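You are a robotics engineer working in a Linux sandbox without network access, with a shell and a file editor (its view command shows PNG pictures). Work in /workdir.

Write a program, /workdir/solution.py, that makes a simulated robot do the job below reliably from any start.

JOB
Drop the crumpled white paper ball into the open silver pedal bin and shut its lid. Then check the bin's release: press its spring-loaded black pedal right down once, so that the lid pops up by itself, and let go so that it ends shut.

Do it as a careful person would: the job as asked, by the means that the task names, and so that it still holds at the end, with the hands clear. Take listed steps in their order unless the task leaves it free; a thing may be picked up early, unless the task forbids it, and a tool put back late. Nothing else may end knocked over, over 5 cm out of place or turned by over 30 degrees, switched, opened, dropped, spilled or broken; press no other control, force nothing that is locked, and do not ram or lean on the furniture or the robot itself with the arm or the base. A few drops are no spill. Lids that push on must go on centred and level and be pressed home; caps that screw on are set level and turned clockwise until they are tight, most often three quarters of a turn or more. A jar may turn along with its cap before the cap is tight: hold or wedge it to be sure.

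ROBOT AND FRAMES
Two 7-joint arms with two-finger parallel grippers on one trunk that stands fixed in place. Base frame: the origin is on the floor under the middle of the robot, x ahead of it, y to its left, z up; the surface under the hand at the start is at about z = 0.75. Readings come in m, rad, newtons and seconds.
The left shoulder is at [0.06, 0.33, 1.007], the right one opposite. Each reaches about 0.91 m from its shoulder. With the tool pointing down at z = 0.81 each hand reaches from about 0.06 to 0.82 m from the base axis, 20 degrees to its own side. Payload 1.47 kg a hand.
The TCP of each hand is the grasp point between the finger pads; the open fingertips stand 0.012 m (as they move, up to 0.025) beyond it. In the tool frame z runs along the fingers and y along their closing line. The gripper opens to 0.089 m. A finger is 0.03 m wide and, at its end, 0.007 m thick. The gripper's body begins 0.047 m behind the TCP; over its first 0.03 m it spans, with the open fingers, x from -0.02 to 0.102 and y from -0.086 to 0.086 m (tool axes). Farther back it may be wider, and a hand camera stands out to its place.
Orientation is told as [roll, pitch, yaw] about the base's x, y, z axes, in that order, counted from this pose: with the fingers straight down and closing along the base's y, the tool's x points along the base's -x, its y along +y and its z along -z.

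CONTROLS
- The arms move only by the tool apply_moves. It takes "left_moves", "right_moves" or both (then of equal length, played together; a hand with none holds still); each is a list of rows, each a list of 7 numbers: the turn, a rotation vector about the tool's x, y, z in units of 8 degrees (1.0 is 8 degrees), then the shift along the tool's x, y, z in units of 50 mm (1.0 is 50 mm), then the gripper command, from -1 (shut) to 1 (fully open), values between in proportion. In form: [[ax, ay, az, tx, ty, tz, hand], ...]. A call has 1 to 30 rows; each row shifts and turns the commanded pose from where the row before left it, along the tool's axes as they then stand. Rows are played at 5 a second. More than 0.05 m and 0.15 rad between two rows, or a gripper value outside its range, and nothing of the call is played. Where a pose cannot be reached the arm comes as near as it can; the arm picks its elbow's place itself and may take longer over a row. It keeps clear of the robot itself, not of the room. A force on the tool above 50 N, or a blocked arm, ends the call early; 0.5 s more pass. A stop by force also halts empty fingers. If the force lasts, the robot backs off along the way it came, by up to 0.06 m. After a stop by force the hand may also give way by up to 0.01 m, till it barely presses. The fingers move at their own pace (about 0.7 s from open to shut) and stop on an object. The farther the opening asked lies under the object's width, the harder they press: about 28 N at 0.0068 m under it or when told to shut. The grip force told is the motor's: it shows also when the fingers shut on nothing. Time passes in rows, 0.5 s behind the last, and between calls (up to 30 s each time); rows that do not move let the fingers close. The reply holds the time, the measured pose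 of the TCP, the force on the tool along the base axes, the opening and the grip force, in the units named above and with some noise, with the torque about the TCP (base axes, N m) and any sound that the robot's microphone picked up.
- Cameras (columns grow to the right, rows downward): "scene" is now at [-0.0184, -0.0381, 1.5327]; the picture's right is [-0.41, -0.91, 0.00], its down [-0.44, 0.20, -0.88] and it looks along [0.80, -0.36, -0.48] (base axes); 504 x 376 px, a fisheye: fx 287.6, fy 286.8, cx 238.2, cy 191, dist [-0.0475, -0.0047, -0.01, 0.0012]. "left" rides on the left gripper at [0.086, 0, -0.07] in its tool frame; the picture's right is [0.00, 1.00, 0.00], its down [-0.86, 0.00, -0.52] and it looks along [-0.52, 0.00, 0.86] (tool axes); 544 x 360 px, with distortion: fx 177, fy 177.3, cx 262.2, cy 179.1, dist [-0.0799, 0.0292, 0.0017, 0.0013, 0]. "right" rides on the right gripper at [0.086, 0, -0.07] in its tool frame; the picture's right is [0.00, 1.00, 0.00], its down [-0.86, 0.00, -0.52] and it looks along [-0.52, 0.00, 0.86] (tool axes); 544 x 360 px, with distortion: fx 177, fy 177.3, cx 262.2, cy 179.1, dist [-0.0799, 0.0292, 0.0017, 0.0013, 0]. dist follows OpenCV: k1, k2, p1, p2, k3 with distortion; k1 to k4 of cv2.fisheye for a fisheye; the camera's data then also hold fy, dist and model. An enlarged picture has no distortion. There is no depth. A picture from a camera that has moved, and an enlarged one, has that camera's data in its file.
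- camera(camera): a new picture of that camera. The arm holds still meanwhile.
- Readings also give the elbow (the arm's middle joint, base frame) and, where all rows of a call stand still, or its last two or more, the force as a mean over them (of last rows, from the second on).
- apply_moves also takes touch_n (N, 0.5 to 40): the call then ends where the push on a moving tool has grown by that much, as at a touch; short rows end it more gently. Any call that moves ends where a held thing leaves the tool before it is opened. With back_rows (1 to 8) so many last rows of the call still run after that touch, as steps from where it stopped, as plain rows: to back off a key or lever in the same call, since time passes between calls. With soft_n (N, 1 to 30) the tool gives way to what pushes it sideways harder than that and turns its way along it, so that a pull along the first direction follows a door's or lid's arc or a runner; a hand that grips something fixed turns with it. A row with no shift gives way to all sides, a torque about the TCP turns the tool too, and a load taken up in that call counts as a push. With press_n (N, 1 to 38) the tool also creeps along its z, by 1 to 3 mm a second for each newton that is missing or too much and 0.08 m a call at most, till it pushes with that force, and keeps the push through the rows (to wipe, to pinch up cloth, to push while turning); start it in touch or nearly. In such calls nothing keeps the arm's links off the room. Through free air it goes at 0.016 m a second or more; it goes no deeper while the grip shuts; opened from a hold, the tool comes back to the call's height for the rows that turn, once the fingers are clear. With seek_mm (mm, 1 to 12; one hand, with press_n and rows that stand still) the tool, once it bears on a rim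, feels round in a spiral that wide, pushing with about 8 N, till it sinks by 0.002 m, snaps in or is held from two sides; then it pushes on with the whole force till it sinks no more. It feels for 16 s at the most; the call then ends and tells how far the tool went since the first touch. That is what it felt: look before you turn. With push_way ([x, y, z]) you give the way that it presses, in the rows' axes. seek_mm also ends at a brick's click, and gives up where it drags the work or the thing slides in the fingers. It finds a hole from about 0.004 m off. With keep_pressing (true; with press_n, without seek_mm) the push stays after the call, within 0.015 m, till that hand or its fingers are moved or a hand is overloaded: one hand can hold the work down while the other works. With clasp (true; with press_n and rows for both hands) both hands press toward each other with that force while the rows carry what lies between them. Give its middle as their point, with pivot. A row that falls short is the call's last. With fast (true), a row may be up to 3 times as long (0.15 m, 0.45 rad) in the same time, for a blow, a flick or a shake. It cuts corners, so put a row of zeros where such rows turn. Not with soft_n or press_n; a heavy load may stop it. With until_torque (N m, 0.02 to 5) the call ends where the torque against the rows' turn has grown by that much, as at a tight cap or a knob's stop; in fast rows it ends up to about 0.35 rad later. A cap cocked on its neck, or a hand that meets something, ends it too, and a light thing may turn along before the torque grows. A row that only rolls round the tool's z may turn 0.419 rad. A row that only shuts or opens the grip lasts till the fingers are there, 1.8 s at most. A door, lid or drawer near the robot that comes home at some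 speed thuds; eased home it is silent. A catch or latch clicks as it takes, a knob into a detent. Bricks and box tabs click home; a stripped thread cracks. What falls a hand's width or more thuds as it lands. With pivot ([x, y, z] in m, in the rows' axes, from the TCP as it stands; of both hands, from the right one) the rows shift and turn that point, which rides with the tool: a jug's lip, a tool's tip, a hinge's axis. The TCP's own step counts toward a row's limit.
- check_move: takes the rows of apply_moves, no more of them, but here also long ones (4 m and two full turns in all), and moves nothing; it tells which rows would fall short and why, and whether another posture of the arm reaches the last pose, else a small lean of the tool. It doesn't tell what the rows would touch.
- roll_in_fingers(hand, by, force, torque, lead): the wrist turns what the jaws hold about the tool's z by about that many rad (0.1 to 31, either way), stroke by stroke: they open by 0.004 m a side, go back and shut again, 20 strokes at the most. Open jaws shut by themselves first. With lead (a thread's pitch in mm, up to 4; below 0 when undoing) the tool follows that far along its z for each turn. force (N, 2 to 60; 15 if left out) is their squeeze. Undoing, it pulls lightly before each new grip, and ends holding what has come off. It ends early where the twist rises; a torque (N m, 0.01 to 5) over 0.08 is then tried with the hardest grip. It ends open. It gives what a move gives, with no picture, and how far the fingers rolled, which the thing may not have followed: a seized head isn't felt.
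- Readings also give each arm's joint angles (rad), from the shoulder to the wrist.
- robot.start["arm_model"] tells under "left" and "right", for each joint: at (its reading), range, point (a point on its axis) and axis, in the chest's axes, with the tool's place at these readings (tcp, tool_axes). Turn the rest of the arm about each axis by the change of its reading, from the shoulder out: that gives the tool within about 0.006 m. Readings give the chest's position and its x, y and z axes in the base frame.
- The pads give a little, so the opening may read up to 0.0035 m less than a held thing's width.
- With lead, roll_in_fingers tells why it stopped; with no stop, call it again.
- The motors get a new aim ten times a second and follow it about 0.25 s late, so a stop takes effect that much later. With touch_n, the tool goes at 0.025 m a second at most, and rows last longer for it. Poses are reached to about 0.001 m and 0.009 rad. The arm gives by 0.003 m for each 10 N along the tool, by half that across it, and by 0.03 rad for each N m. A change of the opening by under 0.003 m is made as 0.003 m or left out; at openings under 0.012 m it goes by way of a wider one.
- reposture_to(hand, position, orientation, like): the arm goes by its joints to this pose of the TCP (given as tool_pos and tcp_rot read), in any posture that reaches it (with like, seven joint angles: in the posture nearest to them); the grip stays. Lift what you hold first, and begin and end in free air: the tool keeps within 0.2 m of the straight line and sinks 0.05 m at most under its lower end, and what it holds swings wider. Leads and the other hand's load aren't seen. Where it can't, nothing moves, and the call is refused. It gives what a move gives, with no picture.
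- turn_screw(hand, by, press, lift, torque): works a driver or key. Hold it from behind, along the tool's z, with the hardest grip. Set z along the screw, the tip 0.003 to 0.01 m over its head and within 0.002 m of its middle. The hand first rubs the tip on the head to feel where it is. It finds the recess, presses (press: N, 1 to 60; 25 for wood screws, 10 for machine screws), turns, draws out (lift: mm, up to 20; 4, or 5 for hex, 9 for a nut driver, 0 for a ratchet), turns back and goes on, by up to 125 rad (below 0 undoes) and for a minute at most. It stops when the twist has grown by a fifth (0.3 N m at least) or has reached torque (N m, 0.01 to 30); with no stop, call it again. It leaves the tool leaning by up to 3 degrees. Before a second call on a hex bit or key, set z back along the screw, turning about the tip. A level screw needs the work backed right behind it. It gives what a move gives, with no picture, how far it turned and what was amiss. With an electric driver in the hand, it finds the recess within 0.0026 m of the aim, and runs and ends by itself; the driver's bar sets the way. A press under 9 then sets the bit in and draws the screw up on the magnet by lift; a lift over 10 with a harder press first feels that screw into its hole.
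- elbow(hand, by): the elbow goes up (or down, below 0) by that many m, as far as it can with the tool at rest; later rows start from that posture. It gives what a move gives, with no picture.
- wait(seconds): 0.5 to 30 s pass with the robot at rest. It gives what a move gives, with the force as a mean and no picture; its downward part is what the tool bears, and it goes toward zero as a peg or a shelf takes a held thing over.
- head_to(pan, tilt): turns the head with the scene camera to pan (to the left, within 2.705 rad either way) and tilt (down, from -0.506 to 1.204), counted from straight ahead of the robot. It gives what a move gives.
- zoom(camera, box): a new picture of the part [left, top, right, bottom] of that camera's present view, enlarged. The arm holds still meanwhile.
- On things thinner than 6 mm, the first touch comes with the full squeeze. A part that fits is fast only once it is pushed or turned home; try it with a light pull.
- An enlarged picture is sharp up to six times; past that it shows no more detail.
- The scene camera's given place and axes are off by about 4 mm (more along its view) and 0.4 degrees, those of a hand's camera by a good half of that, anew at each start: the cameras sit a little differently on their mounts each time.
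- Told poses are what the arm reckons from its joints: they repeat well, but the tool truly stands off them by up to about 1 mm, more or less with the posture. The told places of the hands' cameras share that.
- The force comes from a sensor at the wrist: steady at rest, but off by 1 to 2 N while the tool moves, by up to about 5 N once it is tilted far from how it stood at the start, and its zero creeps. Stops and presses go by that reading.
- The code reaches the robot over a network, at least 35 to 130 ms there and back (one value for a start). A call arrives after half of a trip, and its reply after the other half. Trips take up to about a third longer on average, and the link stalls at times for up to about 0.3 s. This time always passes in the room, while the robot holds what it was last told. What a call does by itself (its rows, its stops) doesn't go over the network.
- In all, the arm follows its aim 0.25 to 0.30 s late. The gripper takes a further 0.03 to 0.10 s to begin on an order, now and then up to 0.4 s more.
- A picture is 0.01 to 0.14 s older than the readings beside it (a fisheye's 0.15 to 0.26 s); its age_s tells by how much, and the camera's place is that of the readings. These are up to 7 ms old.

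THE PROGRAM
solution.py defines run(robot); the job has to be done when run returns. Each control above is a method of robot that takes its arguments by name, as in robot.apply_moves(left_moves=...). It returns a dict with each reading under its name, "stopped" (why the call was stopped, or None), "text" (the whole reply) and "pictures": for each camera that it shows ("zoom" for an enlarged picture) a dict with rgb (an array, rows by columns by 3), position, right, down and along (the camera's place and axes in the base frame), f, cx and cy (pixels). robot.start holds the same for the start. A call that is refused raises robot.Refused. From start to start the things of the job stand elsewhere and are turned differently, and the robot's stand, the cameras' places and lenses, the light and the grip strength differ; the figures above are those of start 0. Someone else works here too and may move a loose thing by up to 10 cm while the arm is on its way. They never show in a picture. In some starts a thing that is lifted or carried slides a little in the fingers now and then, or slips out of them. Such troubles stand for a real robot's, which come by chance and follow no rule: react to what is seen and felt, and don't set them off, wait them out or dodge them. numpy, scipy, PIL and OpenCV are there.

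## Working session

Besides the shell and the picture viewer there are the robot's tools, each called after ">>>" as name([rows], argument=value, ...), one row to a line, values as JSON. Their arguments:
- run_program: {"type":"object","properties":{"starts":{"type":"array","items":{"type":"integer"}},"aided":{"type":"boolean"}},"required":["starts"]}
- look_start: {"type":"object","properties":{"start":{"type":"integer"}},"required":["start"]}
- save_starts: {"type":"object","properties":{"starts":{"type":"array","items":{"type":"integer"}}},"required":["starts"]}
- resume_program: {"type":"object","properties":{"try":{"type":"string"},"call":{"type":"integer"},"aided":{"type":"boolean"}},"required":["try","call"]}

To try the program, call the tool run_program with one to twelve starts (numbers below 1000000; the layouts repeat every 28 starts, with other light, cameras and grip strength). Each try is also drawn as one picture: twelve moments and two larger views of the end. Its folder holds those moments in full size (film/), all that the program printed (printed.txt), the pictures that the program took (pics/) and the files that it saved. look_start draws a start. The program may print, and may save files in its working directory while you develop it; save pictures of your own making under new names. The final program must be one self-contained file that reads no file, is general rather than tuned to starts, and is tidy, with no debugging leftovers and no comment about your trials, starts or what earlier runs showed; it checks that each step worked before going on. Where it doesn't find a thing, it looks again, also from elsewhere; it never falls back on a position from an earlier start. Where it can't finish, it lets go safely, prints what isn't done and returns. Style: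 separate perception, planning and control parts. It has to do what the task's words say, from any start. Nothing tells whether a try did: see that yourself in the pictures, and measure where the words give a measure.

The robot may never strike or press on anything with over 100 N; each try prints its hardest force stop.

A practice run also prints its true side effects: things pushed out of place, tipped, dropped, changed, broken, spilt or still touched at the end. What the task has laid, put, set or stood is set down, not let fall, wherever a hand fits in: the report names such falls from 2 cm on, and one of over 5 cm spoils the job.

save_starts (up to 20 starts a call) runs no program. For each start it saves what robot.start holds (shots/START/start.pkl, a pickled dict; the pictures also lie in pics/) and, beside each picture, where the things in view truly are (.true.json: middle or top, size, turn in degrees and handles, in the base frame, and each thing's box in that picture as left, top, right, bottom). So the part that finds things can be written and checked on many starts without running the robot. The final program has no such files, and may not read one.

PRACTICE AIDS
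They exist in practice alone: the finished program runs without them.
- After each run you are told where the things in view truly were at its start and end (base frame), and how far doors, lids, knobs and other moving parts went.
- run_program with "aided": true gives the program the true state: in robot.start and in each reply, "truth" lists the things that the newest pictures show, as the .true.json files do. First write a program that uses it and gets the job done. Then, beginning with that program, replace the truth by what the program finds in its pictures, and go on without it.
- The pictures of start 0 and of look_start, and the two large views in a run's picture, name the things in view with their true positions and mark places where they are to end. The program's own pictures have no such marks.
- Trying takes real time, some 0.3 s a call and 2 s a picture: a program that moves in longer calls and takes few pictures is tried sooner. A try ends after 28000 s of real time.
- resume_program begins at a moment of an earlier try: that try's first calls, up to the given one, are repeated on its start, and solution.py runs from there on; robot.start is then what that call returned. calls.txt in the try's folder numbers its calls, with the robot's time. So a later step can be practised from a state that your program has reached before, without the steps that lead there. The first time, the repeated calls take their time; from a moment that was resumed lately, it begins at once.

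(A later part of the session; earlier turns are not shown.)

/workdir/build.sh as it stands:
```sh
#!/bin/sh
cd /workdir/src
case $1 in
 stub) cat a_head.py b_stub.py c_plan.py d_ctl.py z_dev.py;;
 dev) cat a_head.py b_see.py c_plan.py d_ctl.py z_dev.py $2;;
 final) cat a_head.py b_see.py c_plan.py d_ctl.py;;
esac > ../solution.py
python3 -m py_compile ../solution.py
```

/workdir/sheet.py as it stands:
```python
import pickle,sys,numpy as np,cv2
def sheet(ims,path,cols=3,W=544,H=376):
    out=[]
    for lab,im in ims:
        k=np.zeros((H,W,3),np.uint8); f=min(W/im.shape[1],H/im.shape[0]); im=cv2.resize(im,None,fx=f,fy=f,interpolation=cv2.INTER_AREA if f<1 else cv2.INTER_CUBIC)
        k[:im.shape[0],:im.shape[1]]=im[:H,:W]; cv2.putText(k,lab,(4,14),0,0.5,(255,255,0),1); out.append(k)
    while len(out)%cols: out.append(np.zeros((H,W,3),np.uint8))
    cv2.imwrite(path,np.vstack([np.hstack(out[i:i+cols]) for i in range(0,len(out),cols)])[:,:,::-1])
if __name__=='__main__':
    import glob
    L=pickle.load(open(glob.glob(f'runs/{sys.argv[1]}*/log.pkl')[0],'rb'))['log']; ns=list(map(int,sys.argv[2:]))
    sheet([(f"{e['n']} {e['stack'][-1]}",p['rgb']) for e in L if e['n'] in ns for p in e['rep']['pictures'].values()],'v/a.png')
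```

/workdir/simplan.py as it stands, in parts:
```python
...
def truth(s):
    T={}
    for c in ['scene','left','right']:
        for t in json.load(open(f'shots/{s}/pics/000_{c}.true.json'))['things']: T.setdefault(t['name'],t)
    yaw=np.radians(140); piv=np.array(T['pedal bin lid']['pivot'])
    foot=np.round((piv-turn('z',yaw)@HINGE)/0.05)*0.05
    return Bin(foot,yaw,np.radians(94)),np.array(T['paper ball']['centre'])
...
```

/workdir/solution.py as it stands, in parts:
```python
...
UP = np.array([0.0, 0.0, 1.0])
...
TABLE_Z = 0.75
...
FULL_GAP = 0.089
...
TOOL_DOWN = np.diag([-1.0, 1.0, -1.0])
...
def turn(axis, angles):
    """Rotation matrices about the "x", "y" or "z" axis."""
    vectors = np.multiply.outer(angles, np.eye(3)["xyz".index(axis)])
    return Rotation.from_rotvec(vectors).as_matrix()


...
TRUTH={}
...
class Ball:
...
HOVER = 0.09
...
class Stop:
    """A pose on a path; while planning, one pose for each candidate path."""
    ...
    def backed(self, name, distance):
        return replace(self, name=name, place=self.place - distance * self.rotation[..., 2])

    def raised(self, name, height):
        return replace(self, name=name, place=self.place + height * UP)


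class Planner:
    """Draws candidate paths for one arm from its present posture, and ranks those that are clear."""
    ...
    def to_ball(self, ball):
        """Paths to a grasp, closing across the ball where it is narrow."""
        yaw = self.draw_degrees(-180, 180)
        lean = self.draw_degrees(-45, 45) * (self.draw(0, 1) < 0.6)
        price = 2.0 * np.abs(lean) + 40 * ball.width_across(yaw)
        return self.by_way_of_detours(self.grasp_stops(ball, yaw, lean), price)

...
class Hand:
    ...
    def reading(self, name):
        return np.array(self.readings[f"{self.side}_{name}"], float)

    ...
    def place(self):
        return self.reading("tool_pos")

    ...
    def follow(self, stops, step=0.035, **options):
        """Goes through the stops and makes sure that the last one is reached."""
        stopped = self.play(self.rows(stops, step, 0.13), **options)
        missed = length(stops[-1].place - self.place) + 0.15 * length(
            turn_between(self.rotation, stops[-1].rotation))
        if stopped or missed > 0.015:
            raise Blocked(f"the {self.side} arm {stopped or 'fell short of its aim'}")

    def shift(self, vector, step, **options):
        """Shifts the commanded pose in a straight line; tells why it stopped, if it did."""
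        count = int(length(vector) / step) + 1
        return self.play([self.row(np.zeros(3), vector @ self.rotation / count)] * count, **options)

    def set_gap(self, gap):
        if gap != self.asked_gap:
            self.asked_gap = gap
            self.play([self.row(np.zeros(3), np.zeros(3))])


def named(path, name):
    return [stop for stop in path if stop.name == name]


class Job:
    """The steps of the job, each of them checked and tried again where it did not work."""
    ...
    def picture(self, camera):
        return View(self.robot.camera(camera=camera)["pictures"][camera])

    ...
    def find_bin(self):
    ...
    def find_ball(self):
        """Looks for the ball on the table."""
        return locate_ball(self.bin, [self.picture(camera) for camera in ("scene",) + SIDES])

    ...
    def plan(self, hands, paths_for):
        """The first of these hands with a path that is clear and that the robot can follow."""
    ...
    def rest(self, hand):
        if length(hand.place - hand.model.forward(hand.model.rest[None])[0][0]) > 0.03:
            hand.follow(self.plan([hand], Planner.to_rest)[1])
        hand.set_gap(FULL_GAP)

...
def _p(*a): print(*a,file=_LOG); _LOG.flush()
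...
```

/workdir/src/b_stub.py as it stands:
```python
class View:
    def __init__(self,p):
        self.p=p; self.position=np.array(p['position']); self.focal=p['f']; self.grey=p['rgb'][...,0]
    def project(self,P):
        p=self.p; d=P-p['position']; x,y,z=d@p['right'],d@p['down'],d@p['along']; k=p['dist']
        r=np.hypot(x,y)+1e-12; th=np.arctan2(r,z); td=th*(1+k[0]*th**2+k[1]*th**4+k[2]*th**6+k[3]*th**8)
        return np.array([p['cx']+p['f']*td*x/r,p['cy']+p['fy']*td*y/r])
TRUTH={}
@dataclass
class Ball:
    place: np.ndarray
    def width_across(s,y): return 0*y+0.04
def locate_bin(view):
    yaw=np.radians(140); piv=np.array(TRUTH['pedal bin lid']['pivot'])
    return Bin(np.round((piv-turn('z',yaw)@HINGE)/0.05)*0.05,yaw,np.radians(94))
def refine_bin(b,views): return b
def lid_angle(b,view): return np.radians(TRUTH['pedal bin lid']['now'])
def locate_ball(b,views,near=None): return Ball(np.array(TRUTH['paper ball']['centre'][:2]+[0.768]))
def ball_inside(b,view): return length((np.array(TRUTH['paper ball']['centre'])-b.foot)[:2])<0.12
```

>>> run_program(starts=[0,1,2,4,7,10,11,12,13,16,20,22], aided=true)

```text
start 0: the program ran to its end; ended at 27 s after 28 calls; force stops 0; side effects: none; picture: runs/009_start0/film.png
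truly, at the start (base frame, m): paper ball middle [0.323, -0.224, 0.763], turned 39.0 degrees; pedal bin lid middle [0.713, 0.005, 1.224], turned to 94.0 degrees (shut 0.0, open 94.0); pedal middle [0.485, 0.196, 0.789], turned to -0.0 degrees (shut 0.0, open 6.0)
truly, at the end (base frame, m): paper ball middle [0.329, -0.232, 0.763], turned 49.0 degrees; pedal bin lid middle [0.713, 0.005, 1.224], turned to 94.0 degrees (shut 0.0, open 94.0); pedal middle [0.485, 0.196, 0.789], turned to -0.0 degrees (shut 0.0, open 6.0); pedal bin middle [0.6, 0.1, 0.922], turned -130.0 degrees
truly, parts that move: pedal bin lid turns from 0 (shut) to 94 (open) degrees: 94 at the start, 94 to 94 on the way, 94 at the end; pedal turns from 0 (shut) to 6 (open) degrees: -0 at the start, -0 to -0 on the way, -0 at the end
[('rel', 149, 'lean', 16), ('dz', np.float64(0.0044), 'gap', 0.0332, 'F', [-0.6, -2.7, 9.8]), ('stopped in row 4 (right hand): the held thing left the tool; the commanded pose is now the measured one', 0.0), (None, 0.0)]

start 1: the program ran to its end; ended at 26 s after 28 calls; force stops 0; side effects: paper ball is still touched; picture: runs/009_start1/film.png
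truly, at the start (base frame, m): paper ball middle [0.311, -0.116, 0.763], turned -11.0 degrees; pedal bin lid middle [0.663, -0.145, 1.224], turned to 94.0 degrees (shut 0.0, open 94.0); pedal middle [0.435, 0.046, 0.789], turned to -0.0 degrees (shut 0.0, open 6.0)
truly, at the end (base frame, m): paper ball middle [0.311, -0.116, 0.841], turned 0.0 degrees; pedal bin lid middle [0.663, -0.145, 1.224], turned to 94.0 degrees (shut 0.0, open 94.0); pedal middle [0.435, 0.046, 0.789], turned to -0.0 degrees (shut 0.0, open 6.0); pedal bin middle [0.55, -0.05, 0.922], turned -130.0 degrees
truly, parts that move: pedal bin lid turns from 0 (shut) to 94 (open) degrees: 94 at the start, 94 to 94 on the way, 94 at the end; pedal turns from 0 (shut) to 6 (open) degrees: -0 at the start, -0 to -0 on the way, -0 at the end
[('rel', 159, 'lean', 0), ('dz', np.float64(0.0025), 'gap', 0.0336, 'F', [0.5, 0.6, 4.8]), (None, 0.0333), (None, 0.0333)]

start 2: the program ran to its end; ended at 31 s after 28 calls; force stops 0; side effects: paper ball is still touched; picture: runs/009_start2/film.png
truly, at the start (base frame, m): paper ball middle [0.444, -0.303, 0.763], turned 153.0 degrees; pedal bin lid middle [0.713, -0.095, 1.224], turned to 94.0 degrees (shut 0.0, open 94.0); pedal middle [0.485, 0.096, 0.789], turned to -0.0 degrees (shut 0.0, open 6.0)
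truly, at the end (base frame, m): paper ball middle [0.443, -0.302, 0.842], turned 154.0 degrees; pedal bin lid middle [0.713, -0.095, 1.224], turned to 94.0 degrees (shut 0.0, open 94.0); pedal middle [0.485, 0.096, 0.789], turned to -0.0 degrees (shut 0.0, open 6.0); pedal bin middle [0.6, 0.0, 0.922], turned -130.0 degrees
truly, parts that move: pedal bin lid turns from 0 (shut) to 94 (open) degrees: 94 at the start, 94 to 94 on the way, 94 at the end; pedal turns from 0 (shut) to 6 (open) degrees: -0 at the start, -0 to -0 on the way, -0 at the end
[('rel', 168, 'lean', 0), ('dz', np.float64(0.0008), 'gap', 0.034, 'F', [-0.2, 0.3, 2.7]), (None, 0.0335), (None, 0.0335)]

start 4: the program ran to its end; ended at 27 s after 28 calls; force stops 0; side effects: none; picture: runs/009_start4/film.png
truly, at the start (base frame, m): paper ball middle [0.522, -0.283, 0.763], turned -102.0 degrees; pedal bin lid middle [0.663, -0.145, 1.224], turned to 94.0 degrees (shut 0.0, open 94.0); pedal middle [0.435, 0.046, 0.789], turned to -0.0 degrees (shut 0.0, open 6.0)
truly, at the end (base frame, m): paper ball middle [0.528, -0.264, 0.763], turned -156.0 degrees; pedal bin lid middle [0.663, -0.145, 1.224], turned to 94.0 degrees (shut 0.0, open 94.0); pedal middle [0.435, 0.046, 0.789], turned to -0.0 degrees (shut 0.0, open 6.0); pedal bin middle [0.55, -0.05, 0.922], turned -130.0 degrees
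truly, parts that move: pedal bin lid turns from 0 (shut) to 94 (open) degrees: 94 at the start, 94 to 94 on the way, 94 at the end; pedal turns from 0 (shut) to 6 (open) degrees: -0 at the start, -0 to -0 on the way, -0 at the end
[('rel', 11, 'lean', 34), ('dz', np.float64(0.0044), 'gap', 0.0313, 'F', [-1.0, -2.9, 10.8]), ('stopped in row 4 (right hand): the held thing left the tool; the commanded pose is now the measured one', 0.0), (None, 0.0)]

start 7: the program ran to its end; ended at 29 s after 28 calls; force stops 0; side effects: paper ball is still touched; picture: runs/009_start7/film.png
truly, at the start (base frame, m): paper ball middle [0.356, -0.222, 0.763], turned 20.0 degrees; pedal bin lid middle [0.713, -0.195, 1.224], turned to 94.0 degrees (shut 0.0, open 94.0); pedal middle [0.485, -0.004, 0.789], turned to -0.0 degrees (shut 0.0, open 6.0)
truly, at the end (base frame, m): paper ball middle [0.36, -0.222, 0.842], turned -8.0 degrees; pedal bin lid middle [0.713, -0.195, 1.224], turned to 94.0 degrees (shut 0.0, open 94.0); pedal middle [0.485, -0.004, 0.789], turned to -0.0 degrees (shut 0.0, open 6.0); pedal bin middle [0.6, -0.1, 0.922], turned -130.0 degrees
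truly, parts that move: pedal bin lid turns from 0 (shut) to 94 (open) degrees: 94 at the start, 94 to 94 on the way, 94 at the end; pedal turns from 0 (shut) to 6 (open) degrees: -0 at the start, -0 to -0 on the way, -0 at the end
[('rel', 18, 'lean', 0), ('dz', np.float64(0.0006), 'gap', 0.0355, 'F', [-0.4, 0.1, 2.3]), (None, 0.034), (None, 0.034)]

start 10: the program ran to its end; ended at 28 s after 28 calls; force stops 0; side effects: paper ball is still touched; picture: runs/009_start10/film.png
truly, at the start (base frame, m): paper ball middle [0.593, -0.232, 0.763], turned -7.0 degrees; pedal bin lid middle [0.713, 0.005, 1.224], turned to 94.0 degrees (shut 0.0, open 94.0); pedal middle [0.485, 0.196, 0.789], turned to -0.0 degrees (shut 0.0, open 6.0)
truly, at the end (base frame, m): paper ball middle [0.592, -0.237, 0.829], turned -9.0 degrees; pedal bin lid middle [0.713, 0.005, 1.224], turned to 94.0 degrees (shut 0.0, open 94.0); pedal middle [0.485, 0.196, 0.789], turned to -0.0 degrees (shut 0.0, open 6.0); pedal bin middle [0.6, 0.1, 0.922], turned -130.0 degrees
truly, parts that move: pedal bin lid turns from 0 (shut) to 94 (open) degrees: 94 at the start, 94 to 94 on the way, 94 at the end; pedal turns from 0 (shut) to 6 (open) degrees: -0 at the start, -0 to -0 on the way, -0 at the end
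[('rel', 164, 'lean', 0), ('dz', np.float64(0.0078), 'gap', 0.0301, 'F', [-1.1, -1.2, 11.2]), (None, 0.0209), (None, 0.0203)]

start 11: the program ran to its end; ended at 28 s after 28 calls; force stops 0; side effects: paper ball is still touched; picture: runs/009_start11/film.png
truly, at the start (base frame, m): paper ball middle [0.426, -0.195, 0.763], turned 39.0 degrees; pedal bin lid middle [0.713, 0.005, 1.224], turned to 94.0 degrees (shut 0.0, open 94.0); pedal middle [0.485, 0.196, 0.789], turned to -0.0 degrees (shut 0.0, open 6.0)
truly, at the end (base frame, m): paper ball middle [0.428, -0.2, 0.833], turned 29.0 degrees; pedal bin lid middle [0.713, 0.005, 1.224], turned to 94.0 degrees (shut 0.0, open 94.0); pedal middle [0.485, 0.196, 0.789], turned to -0.0 degrees (shut 0.0, open 6.0); pedal bin middle [0.6, 0.1, 0.922], turned -130.0 degrees
truly, parts that move: pedal bin lid turns from 0 (shut) to 94 (open) degrees: 94 at the start, 94 to 94 on the way, 94 at the end; pedal turns from 0 (shut) to 6 (open) degrees: -0 at the start, -0 to -0 on the way, -0 at the end
[('rel', 175, 'lean', 11), ('dz', np.float64(0.0035), 'gap', 0.032, 'F', [-0.9, 0.5, 6.7]), (None, 0.025), (None, 0.025)]

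start 12: the program ran to its end; ended at 29 s after 28 calls; force stops 0; side effects: paper ball is still touched; picture: runs/009_start12/film.png
truly, at the start (base frame, m): paper ball middle [0.647, -0.146, 0.763], turned -54.0 degrees; pedal bin lid middle [0.713, 0.005, 1.224], turned to 94.0 degrees (shut 0.0, open 94.0); pedal middle [0.485, 0.196, 0.789], turned to -0.0 degrees (shut 0.0, open 6.0)
truly, at the end (base frame, m): paper ball middle [0.65, -0.152, 0.842], turned -68.0 degrees; pedal bin lid middle [0.713, 0.005, 1.224], turned to 94.0 degrees (shut 0.0, open 94.0); pedal middle [0.485, 0.196, 0.789], turned to -0.0 degrees (shut 0.0, open 6.0); pedal bin middle [0.6, 0.1, 0.922], turned -130.0 degrees
truly, parts that move: pedal bin lid turns from 0 (shut) to 94 (open) degrees: 94 at the start, 94 to 94 on the way, 94 at the end; pedal turns from 0 (shut) to 6 (open) degrees: -0 at the start, -0 to -0 on the way, -0 at the end
[('rel', 6, 'lean', 0), ('dz', np.float64(0.0011), 'gap', 0.0337, 'F', [-0.1, -0.2, 0.2]), (None, 0.0337), (None, 0.0337)]

start 13: the program ran to its end; ended at 28 s after 28 calls; force stops 0; side effects: paper ball is still touched; picture: runs/009_start13/film.png
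truly, at the start (base frame, m): paper ball middle [0.383, -0.102, 0.763], turned -93.0 degrees; pedal bin lid middle [0.713, -0.095, 1.224], turned to 94.0 degrees (shut 0.0, open 94.0); pedal middle [0.485, 0.096, 0.789], turned to -0.0 degrees (shut 0.0, open 6.0)
truly, at the end (base frame, m): paper ball middle [0.381, -0.113, 0.842], turned -114.0 degrees; pedal bin lid middle [0.713, -0.095, 1.224], turned to 94.0 degrees (shut 0.0, open 94.0); pedal middle [0.485, 0.096, 0.789], turned to -0.0 degrees (shut 0.0, open 6.0); pedal bin middle [0.6, 0.0, 0.922], turned -130.0 degrees
truly, parts that move: pedal bin lid turns from 0 (shut) to 94 (open) degrees: 94 at the start, 94 to 94 on the way, 94 at the end; pedal turns from 0 (shut) to 6 (open) degrees: -0 at the start, -0 to -0 on the way, -0 at the end
[('rel', 15, 'lean', 0), ('dz', np.float64(0.0003), 'gap', 0.0347, 'F', [-1.4, -0.9, 4.5]), (None, 0.034), (None, 0.034)]

start 16: the program ran to its end; ended at 27 s after 28 calls; force stops 0; side effects: none; picture: runs/009_start16/film.png
truly, at the start (base frame, m): paper ball middle [0.282, -0.224, 0.763], turned 35.0 degrees; pedal bin lid middle [0.663, -0.095, 1.224], turned to 94.0 degrees (shut 0.0, open 94.0); pedal middle [0.435, 0.096, 0.789], turned to -0.0 degrees (shut 0.0, open 6.0)
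truly, at the end (base frame, m): paper ball middle [0.285, -0.236, 0.763], turned 29.0 degrees; pedal bin lid middle [0.663, -0.095, 1.224], turned to 94.0 degrees (shut 0.0, open 94.0); pedal middle [0.435, 0.096, 0.789], turned to -0.0 degrees (shut 0.0, open 6.0); pedal bin middle [0.55, 0.0, 0.922], turned -130.0 degrees
truly, parts that move: pedal bin lid turns from 0 (shut) to 94 (open) degrees: 94 at the start, 94 to 94 on the way, 94 at the end; pedal turns from 0 (shut) to 6 (open) degrees: -0 at the start, -0 to -0 on the way, -0 at the end
[('rel', 157, 'lean', 25), ('dz', np.float64(0.0023), 'gap', 0.0364, 'F', [0.3, 0.2, 4.8]), ('stopped in row 4 (right hand): the held thing left the tool; the commanded pose is now the measured one', 0.0), (None, 0.0)]

start 20: the program ran to its end; ended at 30 s after 28 calls; force stops 0; side effects: paper ball is still touched; picture: runs/009_start20/film.png
truly, at the start (base frame, m): paper ball middle [0.611, -0.223, 0.763], turned -99.0 degrees; pedal bin lid middle [0.763, -0.045, 1.224], turned to 94.0 degrees (shut 0.0, open 94.0); pedal middle [0.535, 0.146, 0.789], turned to -0.0 degrees (shut 0.0, open 6.0)
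truly, at the end (base frame, m): paper ball middle [0.611, -0.222, 0.838], turned -99.0 degrees; pedal bin lid middle [0.763, -0.045, 1.224], turned to 94.0 degrees (shut 0.0, open 94.0); pedal middle [0.535, 0.146, 0.789], turned to -0.0 degrees (shut 0.0, open 6.0); pedal bin middle [0.65, 0.05, 0.922], turned -130.0 degrees
truly, parts that move: pedal bin lid turns from 0 (shut) to 94 (open) degrees: 94 at the start, 94 to 94 on the way, 94 at the end; pedal turns from 0 (shut) to 6 (open) degrees: -0 at the start, -0 to -0 on the way, -0 at the end
[('rel', 30, 'lean', 0), ('dz', np.float64(0.0045), 'gap', 0.0468, 'F', [-4.1, -0.7, 8.2]), (None, 0.0444), (None, 0.0444)]

start 22: the program ran to its end; ended at 27 s after 28 calls; force stops 0; side effects: paper ball is still touched; picture: runs/009_start22/film.png
truly, at the start (base frame, m): paper ball middle [0.598, -0.156, 0.763], turned 127.0 degrees; pedal bin lid middle [0.663, 0.055, 1.224], turned to 94.0 degrees (shut 0.0, open 94.0); pedal middle [0.435, 0.246, 0.789], turned to -0.0 degrees (shut 0.0, open 6.0)
truly, at the end (base frame, m): paper ball middle [0.598, -0.155, 0.842], turned 123.0 degrees; pedal bin lid middle [0.663, 0.055, 1.224], turned to 94.0 degrees (shut 0.0, open 94.0); pedal middle [0.435, 0.246, 0.789], turned to -0.0 degrees (shut 0.0, open 6.0); pedal bin middle [0.55, 0.15, 0.922], turned -130.0 degrees
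truly, parts that move: pedal bin lid turns from 0 (shut) to 94 (open) degrees: 94 at the start, 94 to 94 on the way, 94 at the end; pedal turns from 0 (shut) to 6 (open) degrees: -0 at the start, -0 to -0 on the way, -0 at the end
[('rel', 179, 'lean', 0), ('dz', np.float64(0.0008), 'gap', 0.0324, 'F', [-0.7, -0.2, 2.5]), (None, 0.0321), (None, 0.0321)]
```

```bash
cd /workdir && cat > g3.py <<'E'
import pickle,glob,numpy as np,cv2,sys
from sheet import sheet
ims=[]
for s in sys.argv[2:]:
    L=pickle.load(open(f'runs/{sys.argv[1]}_start{s}/log.pkl','rb'))['log']
    cams=[e for e in L if e['name']=='camera'][-4:-1]
    for e in cams:
        im=e['rep']['pictures']['right']['rgb'][100:260,182:342]
        ims.append((f"{s} g{e['rd']['right_finger_gap']:.3f} F{e['rd']['right_grip_force']}",(255*(im/255.)**0.6).astype(np.uint8)))
sheet(ims,'v/a.png',cols=6,W=270,H=270)
E
python3 g3.py 009 0 1 4 10 11 16 20 22
```

```text
(no output)
```

View /workdir/v/a.png

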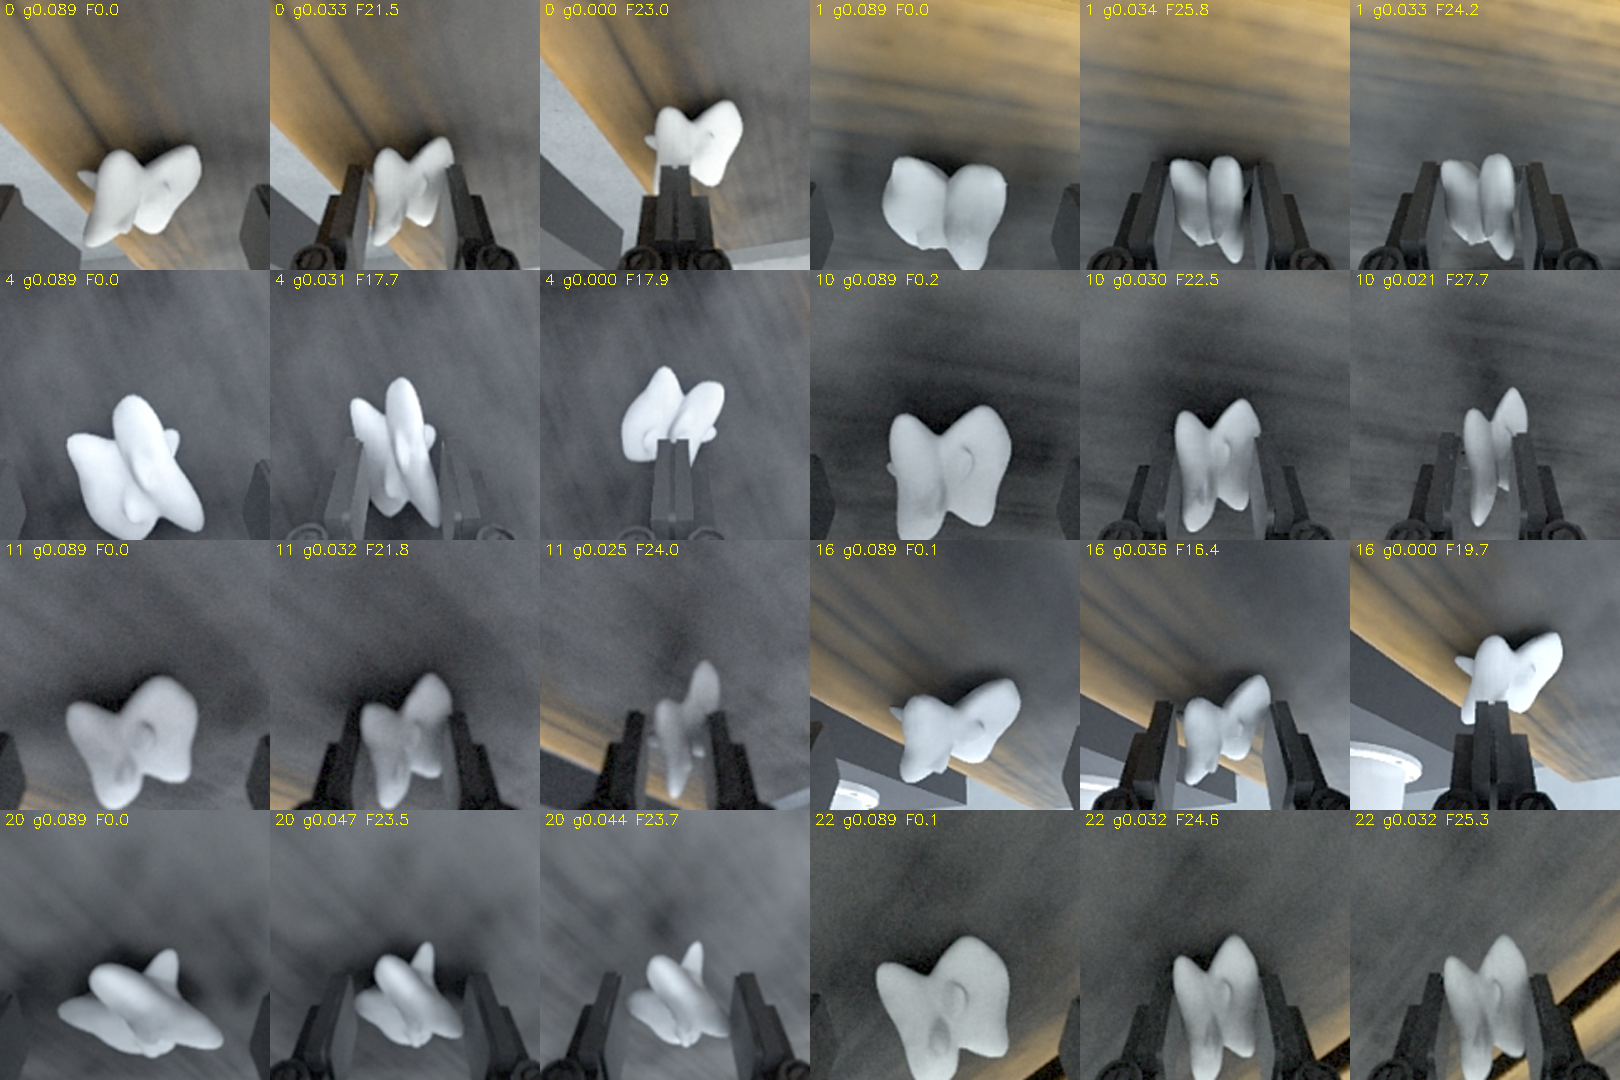

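```bash
cd /workdir && cat > src/x_sweep.py <<'E'
def _experiment(robot):
    job=Job(robot); job.find_bin(); ball=job.find_ball()
    job.rest(job.hands[0]); hand=job.hands[1]
    def stops(s,ball,yaw,lean):
        rotation=turn('z',yaw)@TOOL_DOWN
        grasp=Stop('grasp',np.array([*ball.place[:2],TABLE_Z+0.028]),rotation,FULL_GAP,near=('table',))
        return [grasp.backed('approach',HOVER),grasp,grasp.backed('lift',0.05)]
    Planner.grasp_stops=stops
    rng=np.random.default_rng(int(ball.place[0]*1000))
    modes=[(0.0235,99),(0.0225,8),(0.028,8)]
    for k in range(12):
        h,force=modes[k%3]
        job.picture('right'); job.picture('scene'); b=TRUTH['paper ball']; ball=Ball(np.array(b['centre']))
        if k%3==0: rel=rng.uniform(85,165)
        want=np.radians(b['yaw']-rel)
        Ball.width_across=lambda s,y: 0.04+0.5*np.abs((y-want+np.pi/2)%np.pi-np.pi/2)
        hand,path=job.plan([hand],lambda p:p.to_ball(ball))
        hand.follow(named(path,'approach'))
        hover,grasp,lift=path[-3:]; grasp=grasp.raised('g',h-0.028)
        hand.follow([grasp.backed("approach", 0.03)], 0.02)
        hand.follow([grasp], 0.005)
        z0=hand.place[2]; x=hand.rotation[:,1]; yaw=np.degrees(np.arctan2(-x[0],x[1]))
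        steps=[]
        if force>50: hand.set_gap(0.0)
        else:
            for g in np.arange(0.058,0.02,-0.004):
                hand.set_gap(g); steps.append((round(float(hand.reading('finger_gap'))*1000),float(hand.reading('grip_force'))))
                if hand.reading('grip_force')>force: break
        out=f"h{h} f{force} rel {(b['yaw']-yaw)%180:.0f} tilt {b['tilt']} dz {1000*(hand.place[2]-z0):.1f} gap {hand.reading('finger_gap')*1000:.0f} Fz {hand.reading('contact_force')[2]}"
        st=hand.shift(0.06*UP,0.012); robot.wait(seconds=1); job.picture('right')
        out+=f" -> {'LOST' if st else 'ok'} gap {hand.reading('finger_gap')*1000:.0f} F {hand.reading('grip_force')} sag {1000*(hand.place[2]-TRUTH['paper ball']['centre'][2]):.0f}"
        _p('RES',out,steps)
        if not st: hand.follow([grasp.raised('x',0.008)],0.01)
        hand.set_gap(FULL_GAP); hand.shift((hover.place[2]-hand.place[2])*UP,0.02)
E
./build.sh stub && cat src/x_sweep.py >> solution.py
```

```text
(no output)
```

>>> run_program(starts=[2,9,11,18], aided=true)

```text
start 2: the program ran to its end; ended at 302 s after 217 calls; force stops 0; side effects: none; picture: runs/010_start2/film.png
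truly, at the start (base frame, m): paper ball middle [0.444, -0.303, 0.763], turned 153.0 degrees; pedal bin lid middle [0.713, -0.095, 1.224], turned to 94.0 degrees (shut 0.0, open 94.0); pedal middle [0.485, 0.096, 0.789], turned to -0.0 degrees (shut 0.0, open 6.0)
truly, at the end (base frame, m): paper ball middle [0.494, -0.343, 0.763], turned 164.0 degrees; pedal bin lid middle [0.713, -0.095, 1.224], turned to 94.0 degrees (shut 0.0, open 94.0); pedal middle [0.485, 0.096, 0.789], turned to -0.0 degrees (shut 0.0, open 6.0); pedal bin middle [0.6, 0.0, 0.922], turned -130.0 degrees
truly, parts that move: pedal bin lid turns from 0 (shut) to 94 (open) degrees: 94 at the start, 94 to 94 on the way, 94 at the end; pedal turns from 0 (shut) to 6 (open) degrees: -0 at the start, -0 to -0 on the way, -0 at the end

start 9: the program ran to its end; ended at 277 s after 210 calls; force stops 0; side effects: none; picture: runs/010_start9/film.png
truly, at the start (base frame, m): paper ball middle [0.484, -0.387, 0.763], turned 0.0 degrees; pedal bin lid middle [0.613, -0.145, 1.224], turned to 94.0 degrees (shut 0.0, open 94.0); pedal middle [0.385, 0.046, 0.789], turned to -0.0 degrees (shut 0.0, open 6.0)
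truly, at the end (base frame, m): paper ball middle [0.506, -0.4, 0.762], turned -94.0 degrees; pedal bin lid middle [0.613, -0.145, 1.224], turned to 94.0 degrees (shut 0.0, open 94.0); pedal middle [0.385, 0.046, 0.789], turned to -0.0 degrees (shut 0.0, open 6.0); pedal bin middle [0.5, -0.05, 0.922], turned -130.0 degrees
truly, parts that move: pedal bin lid turns from 0 (shut) to 94 (open) degrees: 94 at the start, 94 to 94 on the way, 94 at the end; pedal turns from 0 (shut) to 6 (open) degrees: -0 at the start, -0 to -0 on the way, -0 at the end

start 11: the program ran to its end; ended at 285 s after 218 calls; force stops 0; side effects: none; picture: runs/010_start11/film.png
truly, at the start (base frame, m): paper ball middle [0.426, -0.195, 0.763], turned 39.0 degrees; pedal bin lid middle [0.713, 0.005, 1.224], turned to 94.0 degrees (shut 0.0, open 94.0); pedal middle [0.485, 0.196, 0.789], turned to -0.0 degrees (shut 0.0, open 6.0)
truly, at the end (base frame, m): paper ball middle [0.3, -0.192, 0.763], turned 35.0 degrees; pedal bin lid middle [0.713, 0.005, 1.224], turned to 94.0 degrees (shut 0.0, open 94.0); pedal middle [0.485, 0.196, 0.789], turned to -0.0 degrees (shut 0.0, open 6.0); pedal bin middle [0.6, 0.1, 0.922], turned -130.0 degrees
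truly, parts that move: pedal bin lid turns from 0 (shut) to 94 (open) degrees: 94 at the start, 94 to 94 on the way, 94 at the end; pedal turns from 0 (shut) to 6 (open) degrees: -0 at the start, -0 to -0 on the way, -0 at the end

start 18: the program ran to its end; ended at 258 s after 208 calls; force stops 0; side effects: none; picture: runs/010_start18/film.png
truly, at the start (base frame, m): paper ball middle [0.493, -0.479, 0.763], turned -117.0 degrees; pedal bin lid middle [0.613, -0.195, 1.224], turned to 94.0 degrees (shut 0.0, open 94.0); pedal middle [0.385, -0.004, 0.789], turned to -0.0 degrees (shut 0.0, open 6.0)
truly, at the end (base frame, m): paper ball middle [0.485, -0.493, 0.763], turned -53.0 degrees; pedal bin lid middle [0.613, -0.195, 1.224], turned to 94.0 degrees (shut 0.0, open 94.0); pedal middle [0.385, -0.004, 0.789], turned to -0.0 degrees (shut 0.0, open 6.0); pedal bin middle [0.5, -0.1, 0.922], turned -130.0 degrees
truly, parts that move: pedal bin lid turns from 0 (shut) to 94 (open) degrees: 94 at the start, 94 to 94 on the way, 94 at the end; pedal turns from 0 (shut) to 6 (open) degrees: -0 at the start, -0 to -0 on the way, -0 at the end
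```

```bash
cd /workdir && grep -h RES runs/010*/trace.txt | cut -c5-200
```

```text
h0.0235 f99 rel 128 tilt 27 dz 0.0 gap 39 Fz 0.1 -> ok gap 38 F 18.6 sag 12 []
h0.0225 f8 rel 127 tilt 27 dz 2.2 gap 42 Fz 3.7 -> ok gap 42 F 9.4 sag 12 [(58, 0.0), (54, 0.4), (51, 3.7), (48, 5.0), (46, 8.0), (42, 10.1)]
h0.028 f8 rel 127 tilt 27 dz 2.7 gap 42 Fz 6.6 -> LOST gap 37 F 0.1 sag 50 [(58, 0.1), (54, 1.4), (51, 3.1), (47, 3.5), (44, 5.7), (42, 9.2)]
h0.0235 f99 rel 98 tilt 27 dz 1.8 gap 22 Fz 4.5 -> ok gap 20 F 16.9 sag -5 []
h0.0225 f8 rel 98 tilt 27 dz -0.1 gap 50 Fz 1.8 -> ok gap 50 F 8.1 sag 10 [(60, 2.9), (55, 2.5), (53, 6.4), (50, 9.1)]
h0.028 f8 rel 97 tilt 27 dz -0.2 gap 25 Fz 0.4 -> ok gap 25 F 5.7 sag -1 [(58, 0.0), (54, 0.9), (51, 3.9), (49, 5.4), (45, 5.7), (41, 6.7), (36, 5.6), (32, 3.3), (27, 1.8), (25, 6.7)]
h0.0235 f99 rel 94 tilt 27 dz 1.3 gap 22 Fz 2.4 -> ok gap 20 F 24.0 sag -5 []
h0.0225 f8 rel 94 tilt 27 dz 2.8 gap 22 Fz 0.3 -> ok gap 22 F 0.1 sag 72 [(58, 0.3), (54, 0.1), (49, 0.3), (46, 0.5), (42, 0.0), (38, 0.4), (34, 0.1), (30, 0.1), (26, 0.4), (22, 0.1)]
h0.028 f8 rel 91 tilt 27 dz 0.3 gap 25 Fz 0.0 -> ok gap 24 F 5.6 sag -1 [(59, 0.7), (54, 0.6), (51, 1.2), (47, 2.7), (44, 4.2), (40, 3.0), (34, 0.5), (30, 0.1), (27, 2.3), (25, 7.3)]
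h0.0235 f99 rel 115 tilt 27 dz 1.0 gap 41 Fz 3.5 -> ok gap 38 F 19.2 sag 11 []
h0.0225 f8 rel 115 tilt 27 dz 1.9 gap 42 Fz 5.6 -> ok gap 42 F 9.8 sag 11 [(59, 2.4), (56, 3.3), (50, 1.2), (48, 4.5), (45, 7.9), (42, 10.9)]
h0.028 f8 rel 114 tilt 27 dz 2.8 gap 46 Fz 6.3 -> LOST gap 42 F 0.0 sag 43 [(58, 0.1), (54, 2.3), (52, 4.4), (48, 6.1), (46, 8.8)]
h0.0235 f99 rel 154 tilt 27 dz 1.5 gap 38 Fz 3.1 -> ok gap 36 F 22.8 sag 13 []
h0.0225 f8 rel 155 tilt 27 dz 1.9 gap 42 Fz 6.2 -> ok gap 42 F 9.3 sag 11 [(58, 0.0), (54, 0.5), (51, 3.2), (48, 4.7), (45, 6.8), (42, 11.3)]
h0.028 f8 rel 154 tilt 27 dz 0.1 gap 39 Fz 2.5 -> ok gap 37 F 8.2 sag 20 [(58, 0.1), (54, 0.0), (50, 0.7), (48, 3.2), (44, 5.6), (41, 7.3), (39, 13.1)]
h0.0235 f99 rel 146 tilt 27 dz 1.2 gap 38 Fz 5.3 -> ok gap 37 F 22.2 sag 13 []
h0.0225 f8 rel 145 tilt 27 dz 1.2 gap 43 Fz 2.4 -> ok gap 42 F 9.1 sag 12 [(58, 0.1), (54, 1.6), (51, 1.9), (48, 4.1), (45, 7.1), (43, 9.1)]
h0.028 f8 rel 145 tilt 27 dz 1.7 gap 43 Fz 3.0 -> LOST gap 38 F 0.0 sag 45 [(58, 0.0), (54, 0.6), (51, 2.5), (48, 4.8), (45, 7.3), (43, 9.6)]
h0.0235 f99 rel 141 tilt 27 dz 1.2 gap 41 Fz 2.9 -> ok gap 37 F 22.2 sag 12 []
h0.0225 f8 rel 139 tilt 27 dz 1.7 gap 42 Fz 3.6 -> ok gap 42 F 8.8 sag 11 [(58, 0.1), (55, 1.3), (51, 2.7), (48, 4.4), (44, 6.8), (42, 9.5)]
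h0.028 f8 rel 138 tilt 27 dz 2.4 gap 42 Fz 6.5 -> LOST gap 37 F 0.1 sag 51 [(58, 0.0), (54, 0.1), (51, 2.0), (48, 4.8), (45, 6.6), (42, 10.6)]
h0.0235 f99 rel 143 tilt 27 dz 0.9 gap 38 Fz 2.9 -> ok gap 37 F 22.5 sag 12 []
h0.0225 f8 rel 144 tilt 27 dz 1.2 gap 42 Fz 3.4 -> ok gap 42 F 8.7 sag 12 [(58, 0.0), (54, 0.5), (51, 3.0), (48, 4.1), (45, 7.2), (42, 10.3)]
h0.028 f8 rel 145 tilt 27 dz 1.0 gap 42 Fz 2.4 -> LOST gap 38 F 0.0 sag 47 [(58, 0.1), (54, 0.4), (51, 2.6), (48, 4.3), (45, 5.7), (42, 10.1)]
h0.0235 f99 rel 150 tilt 27 dz 1.6 gap 37 Fz 5.2 -> ok gap 35 F 24.1 sag 14 []
h0.0225 f8 rel 151 tilt 27 dz 1.9 gap 42 Fz 5.5 -> ok gap 41 F 9.0 sag 13 [(58, 0.2), (54, 0.6), (52, 3.6), (48, 5.5), (45, 6.7), (42, 11.5)]
h0.028 f8 rel 151 tilt 27 dz 0.7 gap 41 Fz 3.1 -> LOST gap 37 F 0.0 sag 45 [(58, 0.1), (54, 0.0), (50, 1.9), (47, 3.2), (44, 5.4), (41, 8.8)]
h0.0235 f99 rel 95 tilt 27 dz 1.9 gap 18 Fz 2.8 -> ok gap 16 F 25.9 sag -15 []
h0.0225 f8 rel 96 tilt 27 dz 3.0 gap 25 Fz 8.5 -> ok gap 24 F 4.4 sag -4 [(58, 0.2), (54, 0.3), (50, 0.7), (46, 0.1), (42, 0.1), (38, 0.0), (34, 1.4), (30, 1.8), (28, 3.7), (25, 7.7)]
h0.028 f8 rel 94 tilt 27 dz 0.7 gap 24 Fz 0.8 -> ok gap 24 F 5.7 sag -1 [(58, 0.1), (54, 0.7), (52, 2.9), (48, 3.9), (44, 6.3), (40, 6.6), (34, 0.8), (30, 0.0), (28, 3.7), (24, 7.8)]
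h0.0235 f99 rel 142 tilt 27 dz 1.7 gap 38 Fz 4.9 -> ok gap 37 F 23.6 sag 13 []
h0.0225 f8 rel 142 tilt 27 dz 1.3 gap 42 Fz 3.7 -> ok gap 42 F 9.2 sag 13 [(58, 0.2), (55, 2.6), (51, 2.5), (48, 4.4), (45, 7.1), (42, 9.6)]
h0.028 f8 rel 140 tilt 27 dz 2.3 gap 42 Fz 5.2 -> LOST gap 38 F 0.0 sag 45 [(58, 0.1), (54, 0.8), (51, 2.2), (48, 4.0), (44, 7.4), (42, 10.7)]
h0.0235 f99 rel 153 tilt 27 dz 1.8 gap 36 Fz 3.6 -> ok gap 36 F 23.5 sag 14 []
h0.0225 f8 rel 152 tilt 27 dz 1.7 gap 42 Fz 3.6 -> ok gap 41 F 8.7 sag 13 [(58, 0.0), (54, 0.0), (51, 2.4), (48, 4.0), (45, 6.7), (42, 10.5)]
h0.028 f8 rel 152 tilt 27 dz 0.7 gap 39 Fz 3.0 -> ok gap 36 F 7.3 sag 21 [(58, 0.0), (54, 0.0), (50, 1.0), (46, 3.5), (44, 5.4), (41, 7.8), (39, 12.2)]
h0.0235 f99 rel 89 tilt 27 dz 1.8 gap 22 Fz 0.3 -> ok gap 21 F 25.6 sag -6 []
h0.0225 f8 rel 90 tilt 117 dz 0.8 gap 46 Fz 4.2 -> ok gap 45 F 9.3 sag 12 [(58, 1.2), (55, 3.1), (52, 4.8), (48, 7.1), (46, 10.7)]
h0.028 f8 rel 90 tilt 117 dz 1.5 gap 46 Fz 3.9 -> ok gap 46 F 10.6 sag 18 [(58, 1.3), (55, 4.0), (52, 6.0), (48, 7.2), (46, 10.4)]
h0.0235 f99 rel 158 tilt 117 dz 2.0 gap 34 Fz 4.6 -> ok gap 33 F 21.6 sag 14 []
h0.0225 f8 rel 159 tilt 117 dz 1.8 gap 38 Fz 5.5 -> ok gap 38 F 9.9 sag 13 [(58, 0.1), (54, 0.0), (50, 1.9), (47, 3.5), (44, 5.2), (41, 6.9), (38, 10.8)]
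h0.028 f8 rel 157 tilt 117 dz 1.1 gap 38 Fz 3.0 -> ok gap 38 F 9.2 sag 17 [(58, 0.1), (54, 0.1), (50, 1.1), (47, 2.3), (43, 4.4), (41, 6.7), (38, 10.2)]
h0.0235 f99 rel 155 tilt 117 dz 1.3 gap 38 Fz 3.5 -> ok gap 33 F 23.0 sag 13 []
h0.0225 f8 rel 155 tilt 117 dz 2.4 gap 38 Fz 5.4 -> ok gap 38 F 9.0 sag 13 [(58, 0.0), (54, 0.1), (51, 1.8), (48, 3.4), (44, 3.5), (40, 7.2), (38, 10.6)]
h0.028 f8 rel 156 tilt 117 dz 1.2 gap 38 Fz 3.2 -> ok gap 38 F 9.5 sag 16 [(58, 0.2), (54, 0.0), (50, 1.3), (47, 2.7), (44, 3.9), (41, 6.0), (38, 10.1)]
h0.0235 f99 rel 103 tilt 117 dz 1.6 gap 41 Fz 3.3 -> ok gap 41 F 22.9 sag 14 []
h0.0225 f8 rel 104 tilt 117 dz 1.4 gap 46 Fz 3.4 -> ok gap 45 F 10.0 sag 13 [(58, 1.8), (55, 3.2), (52, 4.8), (48, 6.4), (46, 10.5)]
h0.028 f8 rel 103 tilt 117 dz 1.7 gap 46 Fz 2.6 -> ok gap 46 F 9.9 sag 16 [(58, 1.5), (55, 2.9), (52, 5.1), (48, 7.5), (46, 10.5)]
```

```bash
cd /workdir && cat > data.py <<'E'
import pickle,glob,numpy as np
import simplan
def logs(pat):
    for d in sorted(glob.glob(f'runs/{pat}/log.pkl')):
        s=int(d.split('start')[1].split('/')[0]); D=pickle.load(open(d,'rb'))
        yield s,d.split('/')[1],D['log']
def pics(L,stack=None,cam=None):
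    for e in L:
        for c,p in e['rep'].get('pictures',{}).items():
            if (stack is None or stack in e['stack']) and (cam is None or c in cam): yield e,c,p
def true_bin(s): return simplan.truth(s%28)[0]
E
python3 - <<'E'
import sys; sys.path.insert(0,'/workdir')
from data import *; from sheet import sheet; import cv2
ims=[]
for s,n,L in logs('008_start[39]'):
    for e,c,p in pics(L,cam=['zoom']): ims.append((f"{s} {e['n']}",p['rgb']))
    for e,c,p in pics(L,cam=['left','right']):
        if e['n']>=28: ims.append((f"{s} {e['n']}",(255*(p['rgb']/255.)**0.7).astype(np.uint8)))
sheet(ims,'v/a.png',cols=4,W=480,H=360)
E
```

```text
(no output)
```

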